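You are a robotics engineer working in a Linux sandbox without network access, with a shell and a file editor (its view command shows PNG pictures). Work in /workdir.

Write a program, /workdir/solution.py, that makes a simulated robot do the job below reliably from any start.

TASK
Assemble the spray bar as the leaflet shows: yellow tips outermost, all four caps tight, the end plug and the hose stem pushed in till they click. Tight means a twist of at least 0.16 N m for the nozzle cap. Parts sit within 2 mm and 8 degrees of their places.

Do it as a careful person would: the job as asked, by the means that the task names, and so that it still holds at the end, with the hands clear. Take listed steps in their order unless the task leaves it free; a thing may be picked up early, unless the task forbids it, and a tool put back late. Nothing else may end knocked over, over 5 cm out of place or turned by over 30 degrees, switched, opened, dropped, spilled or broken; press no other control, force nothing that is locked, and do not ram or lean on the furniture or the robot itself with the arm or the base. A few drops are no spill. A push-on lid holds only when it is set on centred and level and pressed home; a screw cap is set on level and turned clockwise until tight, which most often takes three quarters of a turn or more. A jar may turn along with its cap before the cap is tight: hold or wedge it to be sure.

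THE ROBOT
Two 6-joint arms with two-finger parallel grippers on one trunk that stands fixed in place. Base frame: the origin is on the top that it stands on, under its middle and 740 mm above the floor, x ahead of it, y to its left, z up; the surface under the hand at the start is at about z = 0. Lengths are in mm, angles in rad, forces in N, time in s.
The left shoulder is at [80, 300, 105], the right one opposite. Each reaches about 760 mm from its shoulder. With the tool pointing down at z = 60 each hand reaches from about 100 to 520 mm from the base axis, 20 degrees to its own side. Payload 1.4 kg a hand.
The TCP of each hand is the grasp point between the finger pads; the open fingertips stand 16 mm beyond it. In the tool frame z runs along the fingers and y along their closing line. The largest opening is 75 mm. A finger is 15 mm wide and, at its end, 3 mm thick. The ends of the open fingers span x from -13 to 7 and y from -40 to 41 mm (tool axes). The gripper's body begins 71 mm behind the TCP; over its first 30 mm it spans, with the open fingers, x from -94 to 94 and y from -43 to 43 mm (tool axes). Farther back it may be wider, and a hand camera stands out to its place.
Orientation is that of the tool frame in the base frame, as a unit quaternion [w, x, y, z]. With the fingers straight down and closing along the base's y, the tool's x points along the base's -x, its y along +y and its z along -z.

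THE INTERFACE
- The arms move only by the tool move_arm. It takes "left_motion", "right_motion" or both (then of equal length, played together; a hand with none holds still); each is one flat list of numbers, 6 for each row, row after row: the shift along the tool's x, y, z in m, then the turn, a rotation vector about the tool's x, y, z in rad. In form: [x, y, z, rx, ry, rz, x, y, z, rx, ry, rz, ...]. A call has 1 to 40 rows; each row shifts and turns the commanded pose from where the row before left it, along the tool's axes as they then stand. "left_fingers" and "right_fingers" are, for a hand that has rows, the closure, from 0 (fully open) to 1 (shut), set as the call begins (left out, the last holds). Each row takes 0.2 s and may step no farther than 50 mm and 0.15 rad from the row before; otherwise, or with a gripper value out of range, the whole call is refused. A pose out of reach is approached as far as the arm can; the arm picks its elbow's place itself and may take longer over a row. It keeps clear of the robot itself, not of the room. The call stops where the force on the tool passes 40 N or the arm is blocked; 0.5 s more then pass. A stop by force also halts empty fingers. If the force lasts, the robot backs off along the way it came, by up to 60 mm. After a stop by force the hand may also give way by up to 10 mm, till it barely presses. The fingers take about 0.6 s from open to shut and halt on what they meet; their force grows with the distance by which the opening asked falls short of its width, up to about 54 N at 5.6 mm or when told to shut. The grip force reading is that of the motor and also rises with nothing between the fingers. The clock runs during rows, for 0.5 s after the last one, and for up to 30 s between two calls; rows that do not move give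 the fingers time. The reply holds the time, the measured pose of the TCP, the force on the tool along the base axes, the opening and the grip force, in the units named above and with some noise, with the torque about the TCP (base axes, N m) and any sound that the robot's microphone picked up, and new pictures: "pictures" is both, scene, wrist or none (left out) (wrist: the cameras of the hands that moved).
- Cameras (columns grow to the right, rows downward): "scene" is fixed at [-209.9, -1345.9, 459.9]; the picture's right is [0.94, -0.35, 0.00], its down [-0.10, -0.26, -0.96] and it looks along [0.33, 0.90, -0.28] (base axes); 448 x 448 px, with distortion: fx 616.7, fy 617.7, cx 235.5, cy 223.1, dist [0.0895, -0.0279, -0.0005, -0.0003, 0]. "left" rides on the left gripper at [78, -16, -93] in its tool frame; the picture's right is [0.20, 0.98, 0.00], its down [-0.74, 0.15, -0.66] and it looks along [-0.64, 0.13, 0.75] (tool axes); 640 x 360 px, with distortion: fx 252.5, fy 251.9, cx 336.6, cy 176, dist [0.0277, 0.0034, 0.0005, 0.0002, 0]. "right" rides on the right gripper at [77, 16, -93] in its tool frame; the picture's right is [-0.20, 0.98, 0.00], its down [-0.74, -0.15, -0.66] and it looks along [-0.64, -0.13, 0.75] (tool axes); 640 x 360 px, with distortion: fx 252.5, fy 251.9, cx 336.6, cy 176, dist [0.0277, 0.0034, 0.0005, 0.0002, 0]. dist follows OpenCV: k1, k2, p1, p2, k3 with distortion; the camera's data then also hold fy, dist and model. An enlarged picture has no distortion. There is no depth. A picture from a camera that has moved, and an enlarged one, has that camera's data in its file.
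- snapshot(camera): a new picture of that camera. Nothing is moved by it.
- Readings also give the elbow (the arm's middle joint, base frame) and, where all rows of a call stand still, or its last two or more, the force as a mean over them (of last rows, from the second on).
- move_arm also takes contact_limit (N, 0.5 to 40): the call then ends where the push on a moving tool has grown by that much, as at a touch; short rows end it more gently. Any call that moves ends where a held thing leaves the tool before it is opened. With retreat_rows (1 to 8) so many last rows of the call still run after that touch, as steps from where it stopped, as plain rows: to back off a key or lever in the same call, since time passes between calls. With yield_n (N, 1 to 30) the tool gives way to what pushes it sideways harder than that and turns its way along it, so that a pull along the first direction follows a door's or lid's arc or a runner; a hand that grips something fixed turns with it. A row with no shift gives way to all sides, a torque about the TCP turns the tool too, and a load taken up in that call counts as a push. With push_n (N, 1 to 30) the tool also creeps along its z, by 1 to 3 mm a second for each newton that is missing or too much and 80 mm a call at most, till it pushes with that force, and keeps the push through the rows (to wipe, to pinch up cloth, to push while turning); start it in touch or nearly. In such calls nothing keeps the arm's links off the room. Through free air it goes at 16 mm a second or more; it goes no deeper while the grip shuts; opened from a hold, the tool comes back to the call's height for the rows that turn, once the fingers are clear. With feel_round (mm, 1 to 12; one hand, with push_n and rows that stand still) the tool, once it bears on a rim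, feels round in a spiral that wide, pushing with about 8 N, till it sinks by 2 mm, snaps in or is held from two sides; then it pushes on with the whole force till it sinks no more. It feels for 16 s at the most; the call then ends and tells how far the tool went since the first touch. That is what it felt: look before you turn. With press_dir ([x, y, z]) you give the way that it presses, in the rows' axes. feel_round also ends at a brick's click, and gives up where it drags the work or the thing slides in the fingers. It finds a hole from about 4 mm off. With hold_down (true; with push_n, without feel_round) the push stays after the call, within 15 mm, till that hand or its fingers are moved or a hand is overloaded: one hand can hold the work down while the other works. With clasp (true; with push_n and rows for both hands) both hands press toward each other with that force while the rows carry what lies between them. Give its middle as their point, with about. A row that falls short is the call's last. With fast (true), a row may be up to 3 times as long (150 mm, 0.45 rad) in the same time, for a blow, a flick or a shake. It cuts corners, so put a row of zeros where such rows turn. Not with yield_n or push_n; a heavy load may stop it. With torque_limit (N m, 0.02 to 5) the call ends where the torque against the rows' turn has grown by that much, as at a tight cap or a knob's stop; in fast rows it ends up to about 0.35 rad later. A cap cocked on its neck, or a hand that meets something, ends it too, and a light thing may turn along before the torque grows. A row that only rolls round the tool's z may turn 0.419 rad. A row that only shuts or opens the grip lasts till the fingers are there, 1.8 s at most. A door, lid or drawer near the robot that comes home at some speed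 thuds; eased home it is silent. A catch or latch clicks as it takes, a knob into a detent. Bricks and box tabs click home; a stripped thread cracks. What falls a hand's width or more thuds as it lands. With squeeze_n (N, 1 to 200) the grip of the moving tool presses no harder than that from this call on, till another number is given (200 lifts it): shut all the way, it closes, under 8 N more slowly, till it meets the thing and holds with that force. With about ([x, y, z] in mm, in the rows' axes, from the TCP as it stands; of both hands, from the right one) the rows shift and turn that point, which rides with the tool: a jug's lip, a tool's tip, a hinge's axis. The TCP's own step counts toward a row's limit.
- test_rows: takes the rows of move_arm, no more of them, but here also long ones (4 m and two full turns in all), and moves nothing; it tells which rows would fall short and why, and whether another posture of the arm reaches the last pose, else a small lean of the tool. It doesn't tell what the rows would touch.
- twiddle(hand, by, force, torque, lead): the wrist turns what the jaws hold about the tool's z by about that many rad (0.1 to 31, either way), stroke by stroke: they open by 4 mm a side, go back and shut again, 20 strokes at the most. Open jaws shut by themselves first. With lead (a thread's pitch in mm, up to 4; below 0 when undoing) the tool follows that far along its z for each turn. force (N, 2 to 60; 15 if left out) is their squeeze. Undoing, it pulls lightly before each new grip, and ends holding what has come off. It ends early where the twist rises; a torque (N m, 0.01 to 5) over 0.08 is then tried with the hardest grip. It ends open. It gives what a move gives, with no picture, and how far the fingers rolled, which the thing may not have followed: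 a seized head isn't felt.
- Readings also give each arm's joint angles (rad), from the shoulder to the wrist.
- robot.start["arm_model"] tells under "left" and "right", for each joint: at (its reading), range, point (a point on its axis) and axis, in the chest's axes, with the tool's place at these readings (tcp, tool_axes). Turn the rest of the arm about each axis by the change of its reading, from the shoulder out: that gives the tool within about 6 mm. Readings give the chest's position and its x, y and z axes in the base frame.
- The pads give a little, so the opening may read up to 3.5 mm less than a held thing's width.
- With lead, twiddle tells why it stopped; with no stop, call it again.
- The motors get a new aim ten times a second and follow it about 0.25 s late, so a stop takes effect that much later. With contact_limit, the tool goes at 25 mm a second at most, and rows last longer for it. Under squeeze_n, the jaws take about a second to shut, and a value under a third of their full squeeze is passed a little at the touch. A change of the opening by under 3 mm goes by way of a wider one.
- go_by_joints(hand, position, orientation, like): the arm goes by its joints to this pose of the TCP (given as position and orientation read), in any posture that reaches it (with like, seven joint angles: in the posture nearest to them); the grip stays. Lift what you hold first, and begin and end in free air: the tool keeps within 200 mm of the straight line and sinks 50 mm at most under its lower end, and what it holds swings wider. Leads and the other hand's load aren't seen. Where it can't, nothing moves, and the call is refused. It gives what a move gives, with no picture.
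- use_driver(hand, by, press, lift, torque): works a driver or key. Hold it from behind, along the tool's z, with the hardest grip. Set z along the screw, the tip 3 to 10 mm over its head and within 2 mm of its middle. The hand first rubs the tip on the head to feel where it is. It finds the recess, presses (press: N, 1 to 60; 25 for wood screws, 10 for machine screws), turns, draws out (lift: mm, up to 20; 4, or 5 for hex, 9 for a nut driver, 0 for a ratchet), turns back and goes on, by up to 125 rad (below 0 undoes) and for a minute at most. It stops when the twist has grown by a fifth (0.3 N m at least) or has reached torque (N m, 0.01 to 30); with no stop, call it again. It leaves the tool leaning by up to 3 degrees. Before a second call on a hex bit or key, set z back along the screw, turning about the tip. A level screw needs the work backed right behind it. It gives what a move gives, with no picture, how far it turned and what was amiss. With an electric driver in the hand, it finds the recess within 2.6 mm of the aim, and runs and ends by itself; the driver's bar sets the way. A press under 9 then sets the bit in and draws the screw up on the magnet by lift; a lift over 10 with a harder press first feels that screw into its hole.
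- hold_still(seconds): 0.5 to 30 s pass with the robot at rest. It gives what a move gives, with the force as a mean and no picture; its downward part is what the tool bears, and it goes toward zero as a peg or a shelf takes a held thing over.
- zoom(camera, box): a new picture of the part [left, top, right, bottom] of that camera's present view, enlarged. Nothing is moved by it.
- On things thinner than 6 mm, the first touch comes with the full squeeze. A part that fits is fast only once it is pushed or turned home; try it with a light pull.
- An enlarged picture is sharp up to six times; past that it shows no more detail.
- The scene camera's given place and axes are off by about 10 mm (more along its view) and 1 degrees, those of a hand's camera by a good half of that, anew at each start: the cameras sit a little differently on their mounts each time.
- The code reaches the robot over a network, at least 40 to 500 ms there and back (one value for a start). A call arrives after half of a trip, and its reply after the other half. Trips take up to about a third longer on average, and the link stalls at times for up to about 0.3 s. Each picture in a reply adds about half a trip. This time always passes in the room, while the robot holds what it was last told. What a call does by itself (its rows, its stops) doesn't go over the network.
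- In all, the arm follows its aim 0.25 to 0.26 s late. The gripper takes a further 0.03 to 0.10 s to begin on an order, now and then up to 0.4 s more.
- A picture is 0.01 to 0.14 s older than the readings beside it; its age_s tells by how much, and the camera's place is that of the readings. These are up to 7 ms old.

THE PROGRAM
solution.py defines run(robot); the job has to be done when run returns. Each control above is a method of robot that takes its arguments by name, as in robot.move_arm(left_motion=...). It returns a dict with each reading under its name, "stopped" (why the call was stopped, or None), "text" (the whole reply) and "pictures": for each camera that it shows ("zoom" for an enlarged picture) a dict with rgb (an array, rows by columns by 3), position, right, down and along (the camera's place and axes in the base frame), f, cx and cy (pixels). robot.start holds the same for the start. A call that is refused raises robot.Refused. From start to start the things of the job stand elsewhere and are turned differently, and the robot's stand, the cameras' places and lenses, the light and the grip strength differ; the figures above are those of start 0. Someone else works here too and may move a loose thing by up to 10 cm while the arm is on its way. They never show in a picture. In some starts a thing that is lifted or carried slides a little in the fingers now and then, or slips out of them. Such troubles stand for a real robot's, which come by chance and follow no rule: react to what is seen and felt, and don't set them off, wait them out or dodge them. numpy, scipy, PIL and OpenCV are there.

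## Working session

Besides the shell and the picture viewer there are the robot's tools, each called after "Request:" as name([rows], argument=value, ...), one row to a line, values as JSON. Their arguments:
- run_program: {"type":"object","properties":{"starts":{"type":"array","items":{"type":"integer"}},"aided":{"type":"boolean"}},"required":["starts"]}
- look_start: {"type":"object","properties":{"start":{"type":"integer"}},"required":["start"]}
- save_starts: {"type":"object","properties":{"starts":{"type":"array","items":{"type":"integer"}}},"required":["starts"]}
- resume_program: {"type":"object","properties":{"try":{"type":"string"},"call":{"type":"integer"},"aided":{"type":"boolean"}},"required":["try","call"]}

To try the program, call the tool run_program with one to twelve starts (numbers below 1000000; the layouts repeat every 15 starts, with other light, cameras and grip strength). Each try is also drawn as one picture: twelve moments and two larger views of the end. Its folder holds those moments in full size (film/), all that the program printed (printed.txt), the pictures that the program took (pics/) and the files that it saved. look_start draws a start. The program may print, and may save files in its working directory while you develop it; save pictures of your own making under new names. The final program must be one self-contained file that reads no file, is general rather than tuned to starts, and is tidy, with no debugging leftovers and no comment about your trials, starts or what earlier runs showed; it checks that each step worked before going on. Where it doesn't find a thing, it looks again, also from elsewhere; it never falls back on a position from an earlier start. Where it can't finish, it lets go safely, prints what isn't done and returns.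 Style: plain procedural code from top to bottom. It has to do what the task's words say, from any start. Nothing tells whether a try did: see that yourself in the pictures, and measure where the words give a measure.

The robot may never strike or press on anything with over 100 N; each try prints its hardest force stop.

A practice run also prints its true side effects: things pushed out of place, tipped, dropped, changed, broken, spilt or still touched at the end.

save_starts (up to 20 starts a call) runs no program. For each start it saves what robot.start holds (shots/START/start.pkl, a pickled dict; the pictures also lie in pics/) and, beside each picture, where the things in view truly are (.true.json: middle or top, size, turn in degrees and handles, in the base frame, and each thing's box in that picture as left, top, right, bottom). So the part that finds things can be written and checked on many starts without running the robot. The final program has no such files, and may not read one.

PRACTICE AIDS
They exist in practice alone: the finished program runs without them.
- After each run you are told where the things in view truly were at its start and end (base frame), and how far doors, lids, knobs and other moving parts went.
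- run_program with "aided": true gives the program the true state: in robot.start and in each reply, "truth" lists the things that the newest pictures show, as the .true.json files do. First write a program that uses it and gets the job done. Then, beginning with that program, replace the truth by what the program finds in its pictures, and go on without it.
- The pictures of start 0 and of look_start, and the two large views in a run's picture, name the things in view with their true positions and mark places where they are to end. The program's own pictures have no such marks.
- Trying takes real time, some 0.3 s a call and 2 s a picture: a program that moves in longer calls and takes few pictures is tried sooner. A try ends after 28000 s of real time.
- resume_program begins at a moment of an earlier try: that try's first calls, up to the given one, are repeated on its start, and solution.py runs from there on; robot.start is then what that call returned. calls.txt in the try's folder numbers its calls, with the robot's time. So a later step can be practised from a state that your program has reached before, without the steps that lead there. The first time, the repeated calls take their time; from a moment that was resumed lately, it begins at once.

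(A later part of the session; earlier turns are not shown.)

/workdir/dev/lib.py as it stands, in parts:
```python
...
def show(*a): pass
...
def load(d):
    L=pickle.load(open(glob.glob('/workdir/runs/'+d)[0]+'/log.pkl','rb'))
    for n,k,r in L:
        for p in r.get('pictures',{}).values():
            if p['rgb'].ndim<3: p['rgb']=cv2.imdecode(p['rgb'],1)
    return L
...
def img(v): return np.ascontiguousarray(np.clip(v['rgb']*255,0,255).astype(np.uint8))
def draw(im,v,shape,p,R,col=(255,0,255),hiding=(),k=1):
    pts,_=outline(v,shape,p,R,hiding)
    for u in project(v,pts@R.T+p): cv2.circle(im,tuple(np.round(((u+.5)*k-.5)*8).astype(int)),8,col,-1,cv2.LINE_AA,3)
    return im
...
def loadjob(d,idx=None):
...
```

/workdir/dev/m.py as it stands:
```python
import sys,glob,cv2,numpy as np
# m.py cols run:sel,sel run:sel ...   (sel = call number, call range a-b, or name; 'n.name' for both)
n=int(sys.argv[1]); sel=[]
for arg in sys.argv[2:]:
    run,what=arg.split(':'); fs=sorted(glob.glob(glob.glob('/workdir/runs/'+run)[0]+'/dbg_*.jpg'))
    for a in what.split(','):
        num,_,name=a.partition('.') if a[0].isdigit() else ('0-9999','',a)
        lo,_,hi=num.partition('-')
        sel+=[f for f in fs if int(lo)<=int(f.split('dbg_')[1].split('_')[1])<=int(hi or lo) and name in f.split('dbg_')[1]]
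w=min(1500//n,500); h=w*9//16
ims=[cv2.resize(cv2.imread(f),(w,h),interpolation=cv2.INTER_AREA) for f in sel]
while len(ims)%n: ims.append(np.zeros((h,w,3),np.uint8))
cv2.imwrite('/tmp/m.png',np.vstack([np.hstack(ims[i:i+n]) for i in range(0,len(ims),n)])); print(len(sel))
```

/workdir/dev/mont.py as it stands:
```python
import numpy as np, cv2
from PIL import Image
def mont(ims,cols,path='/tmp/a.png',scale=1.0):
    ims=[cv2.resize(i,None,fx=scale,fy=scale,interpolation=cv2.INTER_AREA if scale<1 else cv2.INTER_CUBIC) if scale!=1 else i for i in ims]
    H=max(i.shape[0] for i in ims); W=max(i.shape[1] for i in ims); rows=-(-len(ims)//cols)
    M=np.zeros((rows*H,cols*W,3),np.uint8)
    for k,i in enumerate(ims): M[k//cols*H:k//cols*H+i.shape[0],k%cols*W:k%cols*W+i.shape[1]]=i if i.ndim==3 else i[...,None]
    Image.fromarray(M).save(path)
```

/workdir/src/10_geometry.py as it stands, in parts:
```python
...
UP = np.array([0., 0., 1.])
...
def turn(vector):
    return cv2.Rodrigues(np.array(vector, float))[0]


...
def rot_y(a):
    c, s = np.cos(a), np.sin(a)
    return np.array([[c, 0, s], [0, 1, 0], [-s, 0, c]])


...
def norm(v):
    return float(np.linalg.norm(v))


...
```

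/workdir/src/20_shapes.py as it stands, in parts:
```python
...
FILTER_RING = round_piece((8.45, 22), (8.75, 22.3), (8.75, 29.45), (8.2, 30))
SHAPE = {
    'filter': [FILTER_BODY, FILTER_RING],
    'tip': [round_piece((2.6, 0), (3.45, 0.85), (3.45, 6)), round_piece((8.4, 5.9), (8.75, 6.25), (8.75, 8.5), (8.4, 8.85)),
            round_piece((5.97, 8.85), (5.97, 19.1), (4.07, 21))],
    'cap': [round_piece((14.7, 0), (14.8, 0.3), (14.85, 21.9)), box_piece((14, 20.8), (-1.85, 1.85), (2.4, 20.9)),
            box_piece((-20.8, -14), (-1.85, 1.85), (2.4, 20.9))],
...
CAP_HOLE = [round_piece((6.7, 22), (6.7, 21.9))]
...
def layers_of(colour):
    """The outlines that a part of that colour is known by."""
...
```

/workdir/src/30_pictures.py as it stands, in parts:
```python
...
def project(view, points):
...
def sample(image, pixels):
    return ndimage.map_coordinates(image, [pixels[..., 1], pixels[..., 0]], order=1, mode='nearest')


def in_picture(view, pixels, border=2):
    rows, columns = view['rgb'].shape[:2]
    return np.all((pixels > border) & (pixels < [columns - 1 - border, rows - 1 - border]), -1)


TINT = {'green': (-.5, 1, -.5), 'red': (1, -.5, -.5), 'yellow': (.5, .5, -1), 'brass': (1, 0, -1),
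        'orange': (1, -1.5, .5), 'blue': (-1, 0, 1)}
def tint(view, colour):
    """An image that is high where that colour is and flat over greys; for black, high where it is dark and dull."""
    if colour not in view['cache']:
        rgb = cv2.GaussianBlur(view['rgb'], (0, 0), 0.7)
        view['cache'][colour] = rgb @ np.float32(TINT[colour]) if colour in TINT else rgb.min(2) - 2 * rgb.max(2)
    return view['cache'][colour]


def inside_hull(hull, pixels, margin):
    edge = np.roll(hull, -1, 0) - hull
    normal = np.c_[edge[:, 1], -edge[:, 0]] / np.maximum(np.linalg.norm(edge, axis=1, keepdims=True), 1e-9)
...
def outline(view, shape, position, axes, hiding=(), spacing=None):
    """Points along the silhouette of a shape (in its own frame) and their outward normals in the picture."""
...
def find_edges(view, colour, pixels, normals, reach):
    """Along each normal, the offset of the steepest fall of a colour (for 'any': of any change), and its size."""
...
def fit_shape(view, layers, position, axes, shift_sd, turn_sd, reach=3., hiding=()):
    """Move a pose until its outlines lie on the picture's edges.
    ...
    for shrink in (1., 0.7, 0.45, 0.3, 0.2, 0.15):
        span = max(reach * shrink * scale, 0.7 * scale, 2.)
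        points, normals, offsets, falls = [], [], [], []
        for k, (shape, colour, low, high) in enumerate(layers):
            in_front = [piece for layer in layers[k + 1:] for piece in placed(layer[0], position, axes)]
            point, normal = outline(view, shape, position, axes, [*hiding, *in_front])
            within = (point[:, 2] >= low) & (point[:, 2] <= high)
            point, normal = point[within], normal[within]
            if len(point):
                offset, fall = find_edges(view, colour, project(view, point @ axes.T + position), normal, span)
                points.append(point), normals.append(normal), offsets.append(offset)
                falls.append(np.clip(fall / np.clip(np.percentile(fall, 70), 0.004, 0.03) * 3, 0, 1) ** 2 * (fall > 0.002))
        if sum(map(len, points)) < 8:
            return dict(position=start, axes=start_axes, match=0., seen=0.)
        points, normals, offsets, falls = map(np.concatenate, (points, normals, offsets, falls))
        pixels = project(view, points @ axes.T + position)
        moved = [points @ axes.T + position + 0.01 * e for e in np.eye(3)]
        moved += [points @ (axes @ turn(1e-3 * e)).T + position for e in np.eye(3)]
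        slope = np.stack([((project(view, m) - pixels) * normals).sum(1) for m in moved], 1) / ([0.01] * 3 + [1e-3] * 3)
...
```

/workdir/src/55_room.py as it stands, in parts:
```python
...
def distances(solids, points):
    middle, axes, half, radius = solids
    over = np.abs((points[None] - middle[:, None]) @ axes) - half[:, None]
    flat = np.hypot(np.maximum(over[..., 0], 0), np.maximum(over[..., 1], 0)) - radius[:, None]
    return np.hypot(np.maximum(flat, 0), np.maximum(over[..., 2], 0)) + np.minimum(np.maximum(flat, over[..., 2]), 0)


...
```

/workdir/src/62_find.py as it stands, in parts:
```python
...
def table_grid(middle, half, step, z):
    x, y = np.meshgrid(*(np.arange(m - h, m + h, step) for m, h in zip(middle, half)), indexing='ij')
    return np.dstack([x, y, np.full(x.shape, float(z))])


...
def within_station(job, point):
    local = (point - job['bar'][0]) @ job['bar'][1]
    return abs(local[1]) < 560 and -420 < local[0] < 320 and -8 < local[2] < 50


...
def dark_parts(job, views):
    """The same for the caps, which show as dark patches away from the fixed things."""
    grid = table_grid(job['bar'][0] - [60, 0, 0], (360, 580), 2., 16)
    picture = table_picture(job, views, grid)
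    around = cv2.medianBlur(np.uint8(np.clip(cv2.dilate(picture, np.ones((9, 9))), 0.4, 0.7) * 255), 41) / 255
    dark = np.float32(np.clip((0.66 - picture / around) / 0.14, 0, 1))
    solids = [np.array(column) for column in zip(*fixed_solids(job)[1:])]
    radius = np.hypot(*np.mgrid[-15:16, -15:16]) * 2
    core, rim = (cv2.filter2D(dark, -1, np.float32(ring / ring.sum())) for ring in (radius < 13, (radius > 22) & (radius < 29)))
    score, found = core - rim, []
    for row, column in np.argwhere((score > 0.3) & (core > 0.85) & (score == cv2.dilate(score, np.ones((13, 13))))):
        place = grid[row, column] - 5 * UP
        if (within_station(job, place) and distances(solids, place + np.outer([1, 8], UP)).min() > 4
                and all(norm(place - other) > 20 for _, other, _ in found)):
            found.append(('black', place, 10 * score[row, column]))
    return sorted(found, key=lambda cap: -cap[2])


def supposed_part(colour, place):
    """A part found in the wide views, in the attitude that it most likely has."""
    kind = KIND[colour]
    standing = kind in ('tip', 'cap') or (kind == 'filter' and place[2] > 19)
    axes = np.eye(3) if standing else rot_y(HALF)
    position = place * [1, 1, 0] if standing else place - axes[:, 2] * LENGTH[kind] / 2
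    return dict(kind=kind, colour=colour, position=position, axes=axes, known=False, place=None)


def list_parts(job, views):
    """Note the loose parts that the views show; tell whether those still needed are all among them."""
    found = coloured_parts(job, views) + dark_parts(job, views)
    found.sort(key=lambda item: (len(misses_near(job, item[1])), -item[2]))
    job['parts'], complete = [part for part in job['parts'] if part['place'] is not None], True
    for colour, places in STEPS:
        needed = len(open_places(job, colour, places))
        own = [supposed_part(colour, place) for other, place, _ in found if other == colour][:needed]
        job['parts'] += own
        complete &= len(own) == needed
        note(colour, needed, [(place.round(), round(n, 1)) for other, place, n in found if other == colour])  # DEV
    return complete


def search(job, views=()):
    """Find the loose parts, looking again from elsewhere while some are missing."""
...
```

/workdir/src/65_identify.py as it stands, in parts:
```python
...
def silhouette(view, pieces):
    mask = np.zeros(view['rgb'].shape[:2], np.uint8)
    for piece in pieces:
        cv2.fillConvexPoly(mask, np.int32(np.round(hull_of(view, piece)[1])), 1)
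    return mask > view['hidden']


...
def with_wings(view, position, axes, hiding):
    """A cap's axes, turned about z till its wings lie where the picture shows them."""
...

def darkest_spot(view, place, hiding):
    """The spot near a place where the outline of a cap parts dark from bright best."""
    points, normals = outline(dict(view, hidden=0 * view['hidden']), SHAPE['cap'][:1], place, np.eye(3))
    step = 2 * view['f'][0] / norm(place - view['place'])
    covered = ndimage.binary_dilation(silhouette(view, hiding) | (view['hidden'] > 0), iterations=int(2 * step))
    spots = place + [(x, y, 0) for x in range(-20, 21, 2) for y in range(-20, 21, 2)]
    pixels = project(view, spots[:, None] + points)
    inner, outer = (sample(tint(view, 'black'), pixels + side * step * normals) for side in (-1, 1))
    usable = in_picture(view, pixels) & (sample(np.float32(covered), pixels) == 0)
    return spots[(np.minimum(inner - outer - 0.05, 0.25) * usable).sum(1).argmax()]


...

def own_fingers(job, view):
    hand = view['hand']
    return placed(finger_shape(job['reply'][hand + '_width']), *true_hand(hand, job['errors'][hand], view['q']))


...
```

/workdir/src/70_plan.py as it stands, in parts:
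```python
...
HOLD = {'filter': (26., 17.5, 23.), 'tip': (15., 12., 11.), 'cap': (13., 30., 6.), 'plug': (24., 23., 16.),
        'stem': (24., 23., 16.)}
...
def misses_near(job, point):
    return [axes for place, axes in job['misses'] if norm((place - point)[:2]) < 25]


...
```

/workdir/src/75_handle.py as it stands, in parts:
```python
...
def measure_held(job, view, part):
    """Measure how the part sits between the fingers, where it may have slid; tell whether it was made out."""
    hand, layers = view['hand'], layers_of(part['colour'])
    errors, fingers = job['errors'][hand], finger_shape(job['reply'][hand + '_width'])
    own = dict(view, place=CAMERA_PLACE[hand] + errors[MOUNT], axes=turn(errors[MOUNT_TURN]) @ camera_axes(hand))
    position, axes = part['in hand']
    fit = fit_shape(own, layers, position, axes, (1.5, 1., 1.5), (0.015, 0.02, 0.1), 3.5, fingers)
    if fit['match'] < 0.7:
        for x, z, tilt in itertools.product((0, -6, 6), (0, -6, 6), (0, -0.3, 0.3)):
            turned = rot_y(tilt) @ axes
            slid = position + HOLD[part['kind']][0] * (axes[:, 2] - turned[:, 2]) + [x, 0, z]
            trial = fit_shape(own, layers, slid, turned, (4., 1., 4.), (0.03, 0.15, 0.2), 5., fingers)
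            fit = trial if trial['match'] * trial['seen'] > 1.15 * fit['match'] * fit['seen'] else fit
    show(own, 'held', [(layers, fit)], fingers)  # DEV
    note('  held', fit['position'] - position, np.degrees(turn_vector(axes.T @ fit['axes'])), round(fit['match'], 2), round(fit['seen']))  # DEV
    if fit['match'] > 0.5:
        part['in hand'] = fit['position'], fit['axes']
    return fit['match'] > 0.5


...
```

```bash
cd /workdir; cat > /tmp/t2.py <<'E'
exec(open('/workdir/dev/lib.py').read())
C=pickle.load(open('/tmp/caps.pkl','rb')); rng=np.random.default_rng(0); ims=[]
for s,k,v,pos,F in C:
    if k!='ex' or s!=0 or v['i'] not in (367,369,255): continue
    v['rgb']=np.float32(v['rgb']); v['hidden']=np.zeros(v['rgb'].shape[:2],np.uint8)
    for d in ([1,0,0],[7,1,0]):
        p=darkest_spot(v,(pos+d)*[1,1,0],F); im=img(dict(rgb=v['rgb']**0.7)); draw(im,v,SHAPE['cap'][:1],p,np.eye(3)); draw(im,v,SHAPE['cap'][:1],pos,np.eye(3),(0,255,0)); ims.append(im); print(p-pos,pos)
cv2.imwrite('/tmp/a.png',cv2.resize(np.vstack([np.hstack(ims[i:i+2]) for i in (0,2,4)]),None,fx=.7,fy=.7)[...,::-1])
E
python /tmp/t2.py
```

```text
[ 1.   2.  -1.5] [ 175.9 -311.5    1.5]
[ 1.  -3.  -1.5] [ 175.9 -311.5    1.5]
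[-5.  -4.  -0.6] [ 192.1 -168.     0.6]
[-5.  -3.  -0.6] [ 192.1 -168.     0.6]
[-5.  -4.  -0.4] [ 192.2 -168.1    0.4]
[-5.  -3.  -0.4] [ 192.2 -168.1    0.4]
```

View /tmp/a.png

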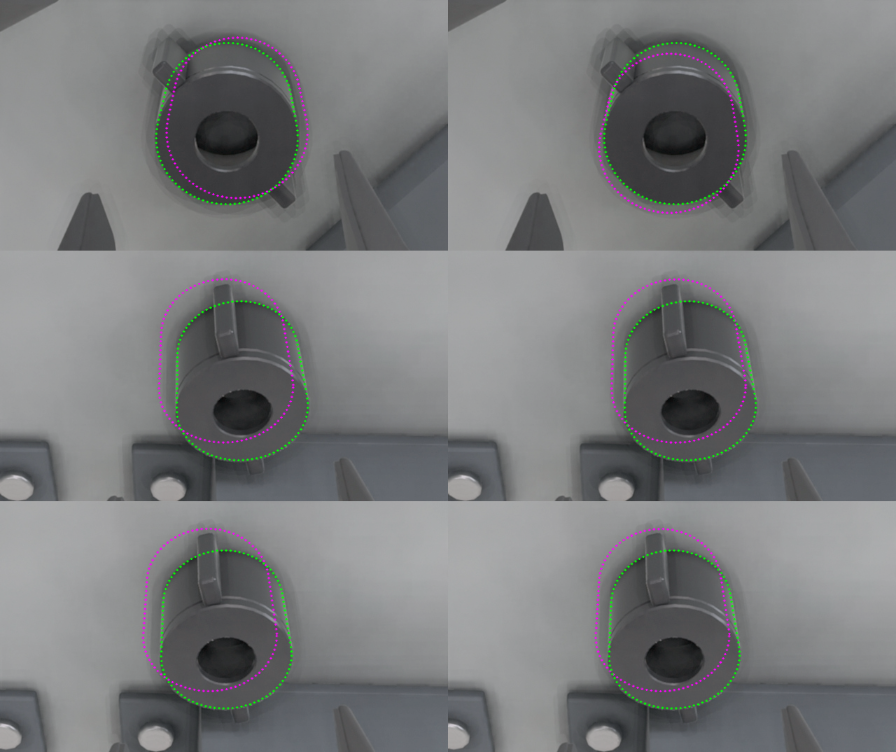

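```bash
cd /workdir; python - <<'E'
import re
p='src/65_identify.py'; s=open(p).read()
old=s[s.index("def darkest_spot"):s.index("def own_fingers")]
new='''def cap_spots(view, place, hiding):
    """The three spots near a place where the outlines of a cap best meet sharp edges."""
    step = 0.8 * view['f'][0] / norm(place - view['place'])
    covered = cv2.dilate(np.uint8(silhouette(view, hiding)) | view['hidden'], np.ones((int(5 * step),) * 2))
    spots, score = table_grid(place, (20, 20), 1., 0), 0.
    for shape in (SHAPE['cap'][:1], CAP_HOLE):
        points, normals = outline(dict(view, hidden=0 * covered), shape, place, np.eye(3))
        pixels = project(view, spots[:, :, None] + points)
        inner, outer = (sample(tint(view, 'black'), pixels + side * step * normals) for side in (-1, 1))
        fall = np.abs(inner - outer) if shape is CAP_HOLE else inner - outer
        score += (np.clip(fall - 0.02, -0.03, 0.08) * (in_picture(view, pixels) & (sample(covered, pixels) == 0))).mean(2)
    peaks = score == ndimage.maximum_filter(score, 7)
    return spots[peaks][np.argsort(-score[peaks])[:3]]


def cap_pose(view, place, hiding):
    """The pose of the cap near that place."""
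    body = [(shape[:1], *rest) for shape, *rest in layers_of('black')]
    fits = [fit_shape(view, body, spot, np.eye(3), 4., 0.005, 2.5, hiding) for spot in cap_spots(view, place * [1, 1, 0], hiding)]
    fit = max(fits, key=lambda fit: fit['match'] * fit['seen'])
    axes = with_wings(view, fit['position'], fit['axes'], hiding)
    return fit_shape(view, layers_of('black'), fit['position'], axes, 2., (0.005, 0.005, 0.03), 1.5, hiding)


'''
s=s.replace(old,new); open(p,'w').write(s)
E
python /tmp/t.py | tail -27
```

```text
0 199 ['0.3/0.85', '0.3/0.85', '0.3/0.85', '0.3/0.85']
0 201 ['0.1/0.95', '0.1/0.95', '0.1/0.95', '0.1/0.95']
0 253 ['0.1/0.78', '0.0/0.78', '0.0/0.78', '0.0/0.78']
0 255 ['0.8/0.74', '0.4/0.68', '0.8/0.73', '1.0/0.72']
0 272 ['0.1/0.83', '0.1/0.83', '0.1/0.83', '0.1/0.83']
0 323 ['0.0/0.90', '0.1/0.90', '0.1/0.90', '0.0/0.90']
0 325 ['0.1/0.92', '0.1/0.92', '0.1/0.92', '0.1/0.92']
0 367 ['0.2/0.83', '0.2/0.82', '0.2/0.82', '0.2/0.82']
0 369 ['0.2/0.81', '0.2/0.81', '0.2/0.81', '0.2/0.81']
4 166 ['0.1/0.92', '0.1/0.92', '0.1/0.92', '0.1/0.93']
4 168 ['0.1/0.89', '0.1/0.89', '0.1/0.88', '0.0/0.88']
4 213 ['0.1/0.93', '0.1/0.93', '0.1/0.93', '0.1/0.93']
4 215 ['0.0/0.90', '0.0/0.90', '0.0/0.90', '0.0/0.90']
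4 262 ['0.1/0.91', '0.1/0.91', '0.1/0.92', '0.1/0.91']
4 264 ['0.1/0.89', '0.1/0.89', '0.1/0.89', '0.1/0.89']
4 312 ['0.1/0.90', '0.1/0.90', '0.1/0.90', '0.1/0.89']
4 314 ['0.1/0.90', '0.1/0.90', '0.1/0.90', '0.1/0.89']
10 176 ['0.0/0.91', '0.0/0.91', '0.0/0.91', '0.0/0.91']
10 178 ['0.0/0.93', '0.0/0.93', '0.0/0.93', '0.0/0.93']
10 219 ['0.1/0.80', '0.1/0.81', '0.1/0.80', '0.1/0.81']
10 221 ['0.0/0.84', '0.0/0.84', '0.0/0.84', '0.0/0.84']
10 266 ['0.0/0.91', '0.0/0.91', '0.0/0.91', '0.0/0.91']
10 268 ['0.1/0.92', '0.1/0.92', '0.1/0.92', '0.1/0.92']
10 320 ['0.0/0.88', '0.0/0.88', '0.0/0.88', '0.0/0.88']
10 323 ['0.1/0.91', '0.1/0.91', '0.1/0.91', '0.1/0.91']
0 100 54.83757925033569
```

```bash
cd /workdir; grep -h "^[0-9]* black " runs/016*/notes.txt | sed 's/array(//g; s/  */ /g; s/\. *\]),/],/g' | cut -c1-420 | awk 'NR<=1||NR%2==0' | head -24; python - <<'E'
import json,glob
for s in (5,7,8):
    L=__import__('pickle').load(open(f'/workdir/runs/016_start{s}/log.pkl','rb')); T={}
    for n,k,r in L[:22]:
        for t in r.get('truth',[]):
            if 'cap' in t['name']: T[tuple(round(c) for c in t['centre'])]=1
    print(s,list(T))
E
```

```text
20 black 4 [([ 396., -504., 11], 10.0), ([ 432., -374., 11], 10.0), ([ 418., -146., 11], 9.9), ([ 260., -106., 11], 9.0), ([ 322., -364., 11], 8.4), ([ 320., -292., 11], 7.6), ([ 46., -380., 11], 7.1), ([ 86., -380., 11], 6.8), ([ 84., -230., 11], 6.4), ([ 48., 220., 11], 6.0), ([ 90., 236., 11], 5.9), ([ 18., -270., 11], 5.1), ([ 36., -254., 11], 4.7)]
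47 black 4 [([ 396., -504., 11], 10.0), ([ 418., -144., 11], 10.0), ([ 432., -374., 11], 10.0), ([ 322., -364., 11], 8.7), ([ 256., -108., 11], 8.1), ([ 84., -378., 11], 7.1), ([ 318., -218., 11], 7.0), ([ 320., -298., 11], 6.7), ([ 44., -380., 11], 6.5), ([ 88., -230., 11], 6.5), ([ 50., 220., 11], 6.3), ([ 88., 232., 11], 5.9), ([ 54., -212., 11], 5.4), ([-80., 40., 11], 5.3), ([ 24., -264., 11], 4.8), ([-54., -8.,
20 black 4 [([ 316., -194., 11], 10.0), ([ 102., -120., 11], 10.0), ([442., 316., 11], 10.0), ([446., 128., 11], 9.8), ([328., 238., 11], 8.4), ([ 46., -384., 11], 7.4), ([326., 80., 11], 7.3), ([ 52., -226., 11], 7.1), ([326., 138., 11], 6.9), ([ 92., -228., 11], 6.7), ([ 90., -390., 11], 6.5), ([324., 184., 11], 6.5), ([ 98., 376., 11], 6.4), ([ 64., 214., 11], 6.2), ([ 60., 378., 11], 6.1), ([ 84., 212., 11], 5.8)
107 black 4 [([ 284., -397., 11], 10.0), ([322., 151., 11], 10.0), ([370., 33., 11], 9.9), ([ 134., -531., 11], 9.5), ([320., -53., 11], 8.7), ([ 320., -191., 11], 7.1), ([ 88., -389., 11], 7.0), ([ 54., -223., 11], 6.8), ([ 90., -227., 11], 6.8), ([ 48., -383., 11], 6.8), ([ 50., 219., 11], 6.3), ([ 84., 381., 11], 6.1), ([ 90., 227., 11], 6.1), ([-46., 39., 11], 5.8), ([ 42., 381., 11], 5.7), ([-52., -23., 11], 3.2
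163 black 4 [([ 282., -397., 11], 10.0), ([320., 151., 11], 9.9), ([368., 33., 11], 9.9), ([ 134., -531., 11], 9.7), ([ 326., -275., 11], 8.1), ([ 322., -171., 11], 7.6), ([ 52., -223., 11], 7.4), ([ 88., -225., 11], 7.1), ([ 90., 227., 11], 6.9), ([ 48., -383., 11], 6.8), ([ 42., 383., 11], 6.4), ([ 90., -383., 11], 6.3), ([ 84., 381., 11], 6.2), ([ 52., 221., 11], 6.2), ([-52., 3., 11], 3.9)]
219 black 4 [([370., 31., 11], 10.0), ([ 284., -397., 11], 10.0), ([ 134., -529., 11], 9.9), ([320., 149., 11], 9.9), ([ 324., -267., 11], 8.4), ([ 88., -225., 11], 7.4), ([ 320., -155., 11], 7.2), ([ 48., -225., 11], 7.0), ([ 50., -385., 11], 7.0), ([ 322., -181., 11], 6.8), ([ 42., 383., 11], 6.7), ([ 52., 217., 11], 6.7), ([ 86., 383., 11], 6.6), ([ 88., 225., 11], 6.5), ([ 90., -381., 11], 6.3)]
275 black 4 [([320., 151., 11], 10.0), ([ 284., -397., 11], 10.0), ([370., 33., 11], 9.8), ([ 132., -533., 11], 9.4), ([320., -55., 11], 8.6), ([ 88., -389., 11], 7.0), ([ 322., -189., 11], 6.9), ([ 54., -223., 11], 6.8), ([ 90., -227., 11], 6.7), ([ 48., -383., 11], 6.7), ([ 90., 227., 11], 6.1), ([ 48., 219., 11], 6.0), ([ 82., 381., 11], 5.9), ([ 42., 381., 11], 5.6), ([-52., 37., 11], 5.5), ([-50., -25., 11], 3.3
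331 black 4 [([ 282., -395., 11], 10.0), ([320., 151., 11], 10.0), ([368., 33., 11], 9.9), ([ 134., -531., 11], 9.7), ([ 326., -277., 11], 8.0), ([ 318., -103., 11], 7.7), ([ 322., -171., 11], 7.6), ([ 52., -223., 11], 7.5), ([ 88., -225., 11], 7.0), ([ 48., -381., 11], 6.7), ([ 42., 383., 11], 6.4), ([ 90., -381., 11], 6.4), ([ 84., 381., 11], 6.2), ([ 90., 227., 11], 6.1), ([ 50., 217., 11], 5.6)]
387 black 4 [([ 284., -397., 11], 10.0), ([370., 31., 11], 10.0), ([ 136., -529., 11], 9.9), ([320., 149., 11], 9.9), ([ 324., -269., 11], 8.3), ([320., -59., 11], 7.9), ([ 90., -225., 11], 7.5), ([ 48., -225., 11], 7.3), ([ 320., -155., 11], 7.3), ([ 322., -183., 11], 6.8), ([ 50., -383., 11], 6.7), ([ 56., 217., 11], 6.6), ([ 88., 227., 11], 6.6), ([ 42., 383., 11], 6.5), ([ 86., 385., 11], 6.2), ([ 90., -381., 11]
354 black 1 [([323., -49., 11], 8.7), ([ 365., -259., 11], 7.4), ([ 323., -105., 11], 7.1), ([ 79., 385., 11], 7.0), ([ 49., -383., 11], 6.9), ([ 41., 383., 11], 6.9), ([ 89., -381., 11], 6.8), ([ 323., -189., 11], 6.6), ([ 321., -147., 11], 6.4), ([ 51., 221., 11], 6.3), ([ 89., 227., 11], 6.2), ([ 55., -219., 11], 6.1), ([ 93., -227., 11], 6.0), ([ 29., -265., 11], 5.6), ([-53., 39., 11], 4.6), ([ 439., -123., 11],
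400 black 1 [([ 323., -107., 11], 7.4), ([ 53., -387., 11], 7.3), ([ 91., 233., 11], 7.2), ([ 323., -169., 11], 7.0), ([ 91., -381., 11], 6.7), ([ 83., 381., 11], 6.7), ([ 43., 385., 11], 6.7), ([ 323., -135., 11], 6.5), ([ 53., 217., 11], 6.2), ([ 91., -229., 11], 5.6), ([ 25., -273., 11], 5.4), ([ 437., -125., 11], 9.7), ([ 325., -257., 11], 7.6), ([321., -57., 11], 7.4)]
446 black 1 [([ 51., -381., 11], 6.9), ([ 323., -177., 11], 6.7), ([ 87., 231., 11], 6.5), ([ 85., 381., 11], 6.4), ([ 43., 379., 11], 6.3), ([ 91., -379., 11], 6.3), ([ 51., 221., 11], 6.1), ([ 321., -145., 11], 6.0), ([ 23., -279., 11], 5.8), ([ 55., -223., 11], 5.6), ([ 91., -227., 11], 5.4), ([ 41., 243., 11], 4.7), ([ 441., -123., 11], 9.9), ([ 325., -265., 11], 8.9), ([ 325., -107., 11], 7.9), ([323., -57., 11]
492 black 1 [([ 41., 381., 11], 6.9), ([ 89., -387., 11], 6.8), ([ 77., 385., 11], 6.8), ([ 53., -219., 11], 6.2), ([ 55., 219., 11], 6.1), ([ 91., -227., 11], 6.0), ([ 91., 229., 11], 5.9), ([ 29., -265., 11], 5.8), ([-55., 39., 11], 4.7), ([-55., -1., 11], 3.1), ([ 439., -123., 11], 10.0), ([323., -51., 11], 8.4), ([ 365., -257., 11], 7.3), ([ 323., -111., 11], 7.1), ([ 49., -387., 11], 7.0), ([ 321., -187., 11], 6
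532 black 1 [([ 83., 381., 11], 7.0), ([ 91., -383., 11], 6.8), ([ 49., 219., 11], 6.5), ([ 25., -273., 11], 5.8), ([ 91., -229., 11], 5.7), ([ 53., -219., 11], 5.4), ([ 437., -125., 11], 9.7), ([ 325., -257., 11], 7.6), ([321., -57., 11], 7.5), ([ 51., -385., 11], 7.4), ([ 323., -101., 11], 7.4), ([ 323., -173., 11], 7.2), ([ 91., 231., 11], 7.0), ([ 43., 383., 11], 6.7), ([ 323., -131., 11], 6.6)]
575 black 1 [([ 51., 221., 11], 6.2), ([ 55., -221., 11], 5.6), ([ 25., -281., 11], 5.5), ([ 91., -227., 11], 5.4), ([ 439., -123., 11], 10.0), ([ 325., -265., 11], 8.7), ([ 325., -105., 11], 7.9), ([323., -55., 11], 7.6), ([ 51., -383., 11], 7.0), ([ 323., -177., 11], 6.6), ([ 45., 383., 11], 6.5), ([ 87., 231., 11], 6.5), ([ 85., 381., 11], 6.5), ([ 91., -379., 11], 6.3)]
615 black 1 [([ 321., -147., 11], 6.3), ([ 91., -227., 11], 6.0), ([ 53., -219., 11], 6.0), ([-51., 41., 11], 4.6), ([ 439., -123., 11], 10.0), ([323., -49., 11], 8.6), ([ 365., -259., 11], 7.5), ([ 323., -109., 11], 7.3), ([ 49., -387., 11], 6.9), ([ 41., 381., 11], 6.9), ([ 79., 385., 11], 6.9), ([ 89., -387., 11], 6.6), ([ 321., -189., 11], 6.5), ([ 51., 219., 11], 6.5), ([ 89., 225., 11], 6.3), ([ 29., -263., 11]
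661 black 1 [([ 365., -211., 11], 7.1), ([ 91., -227., 11], 5.6), ([ 439., -125., 11], 9.7), ([323., -57., 11], 7.8), ([ 325., -257., 11], 7.5), ([ 51., -385., 11], 7.3), ([ 91., 233., 11], 7.1), ([ 91., -381., 11], 6.8), ([ 43., 383., 11], 6.6), ([ 83., 381., 11], 6.5), ([ 49., 219., 11], 6.1), ([ 25., -273., 11], 5.5), ([ 323., -167., 11], 7.1), ([ 323., -127., 11], 6.5)]
704 black 1 [([ 439., -123., 11], 10.0), ([ 325., -265., 11], 8.8), ([ 325., -107., 11], 7.8), ([ 51., -381., 11], 6.9), ([ 87., 231., 11], 6.7), ([ 323., -179., 11], 6.6), ([ 83., 381., 11], 6.6), ([ 91., -379., 11], 6.5), ([ 43., 379., 11], 6.4), ([ 321., -145., 11], 6.2), ([ 51., 221., 11], 6.2), ([ 23., -279., 11], 5.6), ([ 91., -227., 11], 5.6), ([ 55., -221., 11], 5.4), ([ 41., 243., 11], 4.6)]
191 black 4 [([156., -37., 11], 10.0), ([ 276., -377., 11], 10.0), ([450., 285., 11], 9.9), ([ 312., -107., 11], 7.6), ([312., 53., 11], 7.5), ([312., -15., 11], 7.4), ([ 78., -387., 11], 7.0), ([312., -57., 11], 6.8), ([ 38., -381., 11], 6.7), ([ 34., 383., 11], 6.2), ([ 76., 383., 11], 5.9), ([ 46., 217., 11], 5.8), ([ 82., 227., 11], 4.9), ([-58., 13., 11], 3.5), ([ 20., -273., 11], 3.5), ([ 500., -409., 11], 10.0
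331 black 2 [([156., -37., 11], 10.0), ([314., 51., 11], 8.6), ([ 80., -381., 11], 7.2), ([312., -79., 11], 6.9), ([ 38., -379., 11], 6.7), ([ 80., -229., 11], 6.4), ([ 42., 217., 11], 6.1), ([ 36., 381., 11], 5.9), ([ 78., 381., 11], 5.9), ([ 32., -253., 11], 5.5), ([ 80., 233., 11], 4.8), ([ 498., -407., 11], 10.0), ([ 316., -169., 11], 8.8), ([ 314., -115., 11], 8.0)]
377 black 2 [([156., -37., 11], 10.0), ([ 36., -379., 11], 7.4), ([ 82., -379., 11], 6.7), ([ 80., -233., 11], 6.0), ([ 38., 381., 11], 5.8), ([ 78., 381., 11], 5.8), ([ 80., 227., 11], 4.8), ([ 498., -407., 11], 10.0), ([ 314., -163., 11], 8.3)]
423 black 2 [([156., -37., 11], 10.0), ([312., -55., 11], 6.9), ([ 46., 217., 11], 6.1), ([ 34., 381., 11], 6.0), ([ 76., 383., 11], 5.9), ([ 44., -215., 11], 5.6), ([ 82., 235., 11], 5.3), ([ 34., 245., 11], 5.0), ([ 36., -237., 11], 4.7), ([-62., 13., 11], 3.6), ([ 500., -407., 11], 10.0), ([ 314., -165., 11], 8.1), ([312., 47., 11], 7.9), ([ 314., -105., 11], 7.5), ([312., -19., 11], 7.3), ([ 78., -387., 11], 7.1)
516 black 1 [([ 78., 381., 11], 6.0), ([ 36., 381., 11], 5.9), ([ 44., 215., 11], 5.9), ([ 34., -251., 11], 5.3), ([ 80., 233., 11], 4.9), ([ 16., -283., 11], 4.3), ([ 498., -407., 11], 10.0), ([ 316., -169., 11], 8.8), ([314., 51., 11], 8.5), ([ 314., -115., 11], 8.0), ([ 80., -381., 11], 7.2), ([ 38., -379., 11], 6.8), ([ 80., -225., 11], 6.2), ([314., -73., 11], 7.3)]
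562 black 1 [([ 38., 381., 11], 5.8), ([ 32., -259., 11], 5.2), ([ 80., 225., 11], 5.0), ([ 498., -407., 11], 10.0), ([ 314., -165., 11], 8.4), ([ 36., -379., 11], 7.4), ([ 82., -379., 11], 6.8), ([ 314., -109., 11], 6.5), ([ 78., -229., 11], 6.1), ([ 78., 381., 11], 5.9), ([314., -77., 11], 6.5), ([312., -49., 11], 6.4)]
5 [(234, 248, 11), (452, -49, 11), (379, -430, 11), (440, -126, 11)]
7 [(462, 285, 11), (163, -37, 11), (281, -378, 11), (510, -412, 11)]
8 [(520, 98, 11), (287, -13, 11), (348, -463, 11), (45, -450, 11)]
```

```bash
cd /workdir; python - <<'E'
p='src/62_find.py'; s=open(p).read()
old=s[s.index("        place = grid[row, column] - 5 * UP"):s.index("def supposed_part")]
new='''        place = grid[row, column] - 5 * UP
        gaps = distances(solids, place + np.outer([-9, 1, 8], UP)).min(0)
        merit = 10 * score[row, column] - 5 * (gaps[0] < 2)
        if (merit > 3 and gaps[1:].min() > 4 and within_station(job, place) and norm(place[:2]) > 80
                and all(norm(place - other) > 20 for _, other, _ in found)):
            found.append(('black', place, merit))
    return found


'''
s=s.replace(old,new)
s=s.replace("found.sort(key=lambda item: (len(misses_near(job, item[1])), -item[2]))","found.sort(key=lambda item: -item[2] * 0.75 ** len(misses_near(job, item[1])))")
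s=s.replace("for other, place, n in found if other == colour])  # DEV","for other, place, n in found if other == colour][:6])  # DEV")
open(p,'w').write(s)
E
python dev/m.py 3 016_start8:89.held,106.held,108.held,110.held,169.held,152-156.held
```

```text
6
```

View /tmp/m.png

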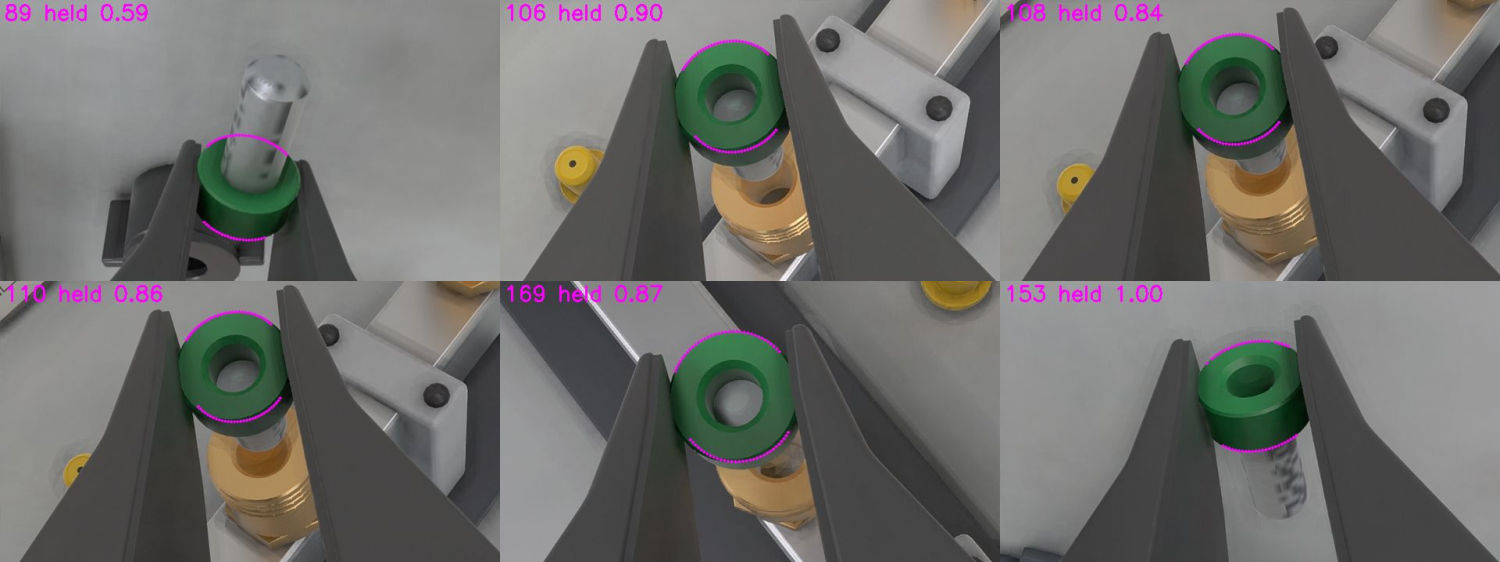

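```bash
cd /workdir; python - <<'E'
p='src/30_pictures.py'; s=open(p).read()
s=s.replace('''    if colour not in view['cache']:
        rgb = cv2.GaussianBlur(view['rgb'], (0, 0), 0.7)
        view['cache'][colour] = rgb @ np.float32(TINT[colour]) if colour in TINT else rgb.min(2) - 2 * rgb.max(2)
    return view['cache'][colour]
''','''    if colour not in view['cache']:
        rgb = cv2.GaussianBlur(view['rgb'], (0, 0), 0.7)
        if colour == 'lit or shaded green':
            view['cache'][colour] = 0.5 * np.tanh(6 * np.maximum(tint(view, 'green'), 0) / (rgb.mean(2) + 0.03))
        else:
            view['cache'][colour] = rgb @ np.float32(TINT[colour]) if colour in TINT else rgb.min(2) - 2 * rgb.max(2)
    return view['cache'][colour]
''')
s=s.replace('''            if len(point):
                offset, fall = find_edges(''','''            if len(point):
                colour = 'lit or shaded green' if colour == 'green' and shrink > 0.4 else colour
                offset, fall = find_edges(''')
open(p,'w').write(s)
p='src/75_handle.py'; s=open(p).read()
old=s[s.index("    if fit['match'] < 0.7:\n        for x, z"):s.index("    show(own, 'held'")]
new='''    if fit['match'] < 0.7:
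        along, best = HOLD[part['kind']][0], 1.15 * fit['match'] * fit['seen']
        for x, z, tilt in itertools.product((0, -6, 6), (0, -6, 6), (0, -0.3, 0.3)):
            turned = rot_y(tilt) @ axes
            slid = position + along * (axes[:, 2] - turned[:, 2]) + [x, 0, z]
            trial = fit_shape(own, layers, slid, turned, (4., 1., 4.), (0.03, 0.15, 0.2), 5., fingers)
            middle = trial['position'] + along * trial['axes'][:, 2]
            merit = trial['match'] * trial['seen'] * np.exp(-norm(middle - position - along * axes[:, 2]) / 40)
            if merit > best and -16 < middle[0] < 11 and -8 < middle[2] < 22:
                fit, best = trial, merit
'''
s=s.replace(old,new); open(p,'w').write(s)
E
cat > /tmp/t.py <<'E'
exec(open('/workdir/dev/lib.py').read())
import re
ims=[]
for run in ('016_start8','016_start12','013_start0'):
    d='/workdir/runs/'+run
    if not glob.glob(d+'/fits.pkl'): continue
    F=[f for f in pickle.load(open(d+'/fits.pkl','rb')) if f['name']=='held' and f['colours']==['green']]
    L,V,job=loadjob(run,{f['i'] for f in F}); N=open(d+'/notes.txt').read()
    for f in F:
        m=re.search(r'^%d +held \[(.*?)\] \[(.*?)\] (\S+)'%f['i'],N,re.M); dp,dr=[np.array(m.group(k).split(),float) for k in (1,2)]
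        v=[v for v in V if v['i']==f['i']][0]; v=dict(v,place=f['place'],axes=f['axes'])
        p=f['fit']['position']-dp; R=f['fit']['axes']@turn(-np.radians(dr))
        fit=fit_shape(v,layers_of('green'),p,R,(1.5,1,1.5),(0.015,0.02,0.1),3.5,f['hiding'])
        print(run,f['i'],dp,m.group(3),'->',fit['position']-p,round(fit['match'],2),round(fit['seen']))
        if run=='016_start8' and f['i'] in (89,106,169):
            ims.append(draw(img(v),v,[FILTER_RING],fit['position'],fit['axes'],hiding=f['hiding'])); t=np.uint8(tint(v,'lit or shaded green')*500); ims.append(np.dstack([t]*3))
cv2.imwrite('/tmp/a.png',cv2.resize(np.vstack([np.hstack(ims[0::2]),np.hstack(ims[1::2])]),None,fx=.7,fy=.7)[...,::-1])
E
python /tmp/t.py
```

```text
016_start8 32 [-0.4  0.5 -0.8] 1.0 -> [-0.3   0.53 -0.95] 1.0 33
016_start8 34 [ 0.1  0.2 -0.2] 1.0 -> [-0.02  0.22 -0.16] 1.0 33
016_start8 36 [-0.   0.1  0. ] 1.0 -> [-0.06  0.09 -0.03] 1.0 33
016_start8 50 [-0.4  0.3 -0.3] 1.0 -> [-0.64  0.35 -0.21] 1.0 34
016_start8 52 [ 0.   0.1 -0.2] 1.0 -> [-0.13  0.08 -0.09] 1.0 34
016_start8 66 [-0.4  0.1  0.2] 1.0 -> [-0.43  0.13  0.16] 1.0 33
016_start8 68 [ 0.   0.1 -0. ] 1.0 -> [ 0.02  0.19 -0.04] 1.0 33
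016_start8 70 [-0.2 -0.1  0.1] 1.0 -> [-0.21  0.02  0.05] 1.0 33
016_start8 89 [ 1.   0.2 -2.8] 0.59 -> [ 0.89  0.19 -2.63] 0.59 14
016_start8 106 [-10.6  -1.2  10.4] 0.9 -> [-0.6   0.28 -0.65] 0.89 31
016_start8 108 [-0.8  0.1 -0. ] 0.84 -> [-0.78  0.1  -0.15] 0.86 33
016_start8 110 [ 0.1  0.2 -0.9] 0.86 -> [ 0.11  0.25 -0.87] 0.87 34
016_start8 112 [ 0.2  0.2 -1.2] 0.9 -> [ 0.21  0.26 -1.26] 0.92 35
016_start8 116 [ 0.2  0.4 -1. ] 0.92 -> [ 0.21  0.38 -1.  ] 0.92 36
016_start8 118 [ 0.3  0.3 -1. ] 0.94 -> [ 0.3   0.3  -0.99] 0.93 35
016_start8 120 [ 0.3  0.2 -0.9] 0.95 -> [ 0.33  0.21 -1.02] 0.95 36
016_start8 122 [ 0.3  0.1 -0.8] 0.97 -> [ 0.31  0.11 -0.82] 0.97 37
016_start8 126 [ 0.3  0.1 -0.6] 0.97 -> [ 0.3   0.1  -0.61] 0.98 36
016_start8 128 [-0.  -0.  -0.2] 0.97 -> [-0.09  0.02 -0.06] 0.98 37
016_start8 130 [ 0.1  0.  -0.3] 0.98 -> [ 0.02 -0.   -0.17] 0.98 37
016_start8 137 [-0.3 -0.1  0.5] 0.98 -> [-0.21 -0.12  0.21] 0.98 36
016_start8 153 [-1.4 -0.1 -0.9] 1.0 -> [-1.36 -0.11 -1.02] 1.0 30
016_start8 169 [-5.4 -1.5  6.8] 0.87 -> [-2.43 -0.01  2.4 ] 0.65 25
016_start8 171 [-0.5 -0.6  0.5] 0.84 -> [-0.46 -0.57  0.56] 0.83 34
016_start8 174 [-0.1 -0.5 -0.2] 0.88 -> [-0.07 -0.48 -0.22] 0.88 37
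016_start8 192 [-1.  -0.2  0.2] 1.0 -> [-1.   -0.14  0.21] 1.0 32
016_start8 194 [-0.3 -0.1  0.3] 1.0 -> [-0.3  -0.05  0.29] 1.0 33
016_start8 196 [-0.1  0.  -0. ] 1.0 -> [-0.07  0.02  0.01] 1.0 32
016_start8 198 [-0.1 -0.   0.1] 1.0 -> [-0.1  -0.03  0.1 ] 1.0 32
016_start12 30 [-1.3 -0.  -1.8] 1.0 -> [-1.29 -0.03 -1.87] 1.0 32
016_start12 32 [-0.1  0.   0.2] 1.0 -> [-0.14 -0.06  0.22] 1.0 32
016_start12 51 [2.3 0.1 0.3] 1.0 -> [2.31 0.05 0.3 ] 1.0 40
016_start12 53 [ 0.2 -0.1 -0.2] 1.0 -> [ 0.21 -0.06 -0.21] 1.0 40
016_start12 55 [ 0.3 -0.1 -0.3] 1.0 -> [ 0.27 -0.13 -0.28] 1.0 40
016_start12 57 [-0.1  0.   0.1] 1.0 -> [-0.17  0.01  0.15] 1.0 41
016_start12 73 [1.1 0.1 0.6] 1.0 -> [1.18 0.09 0.58] 1.0 36
016_start12 75 [-0.1 -0.   0. ] 1.0 -> [-0.2   0.04  0.08] 1.0 35
016_start12 89 [1.3 0.  0.7] 1.0 -> [ 1.3  -0.01  0.72] 1.0 38
016_start12 91 [ 0.2 -0.2 -0.2] 1.0 -> [ 0.21 -0.18 -0.19] 1.0 38
016_start12 93 [-0.   0.   0.1] 1.0 -> [-0.01 -0.04  0.13] 1.0 39
```

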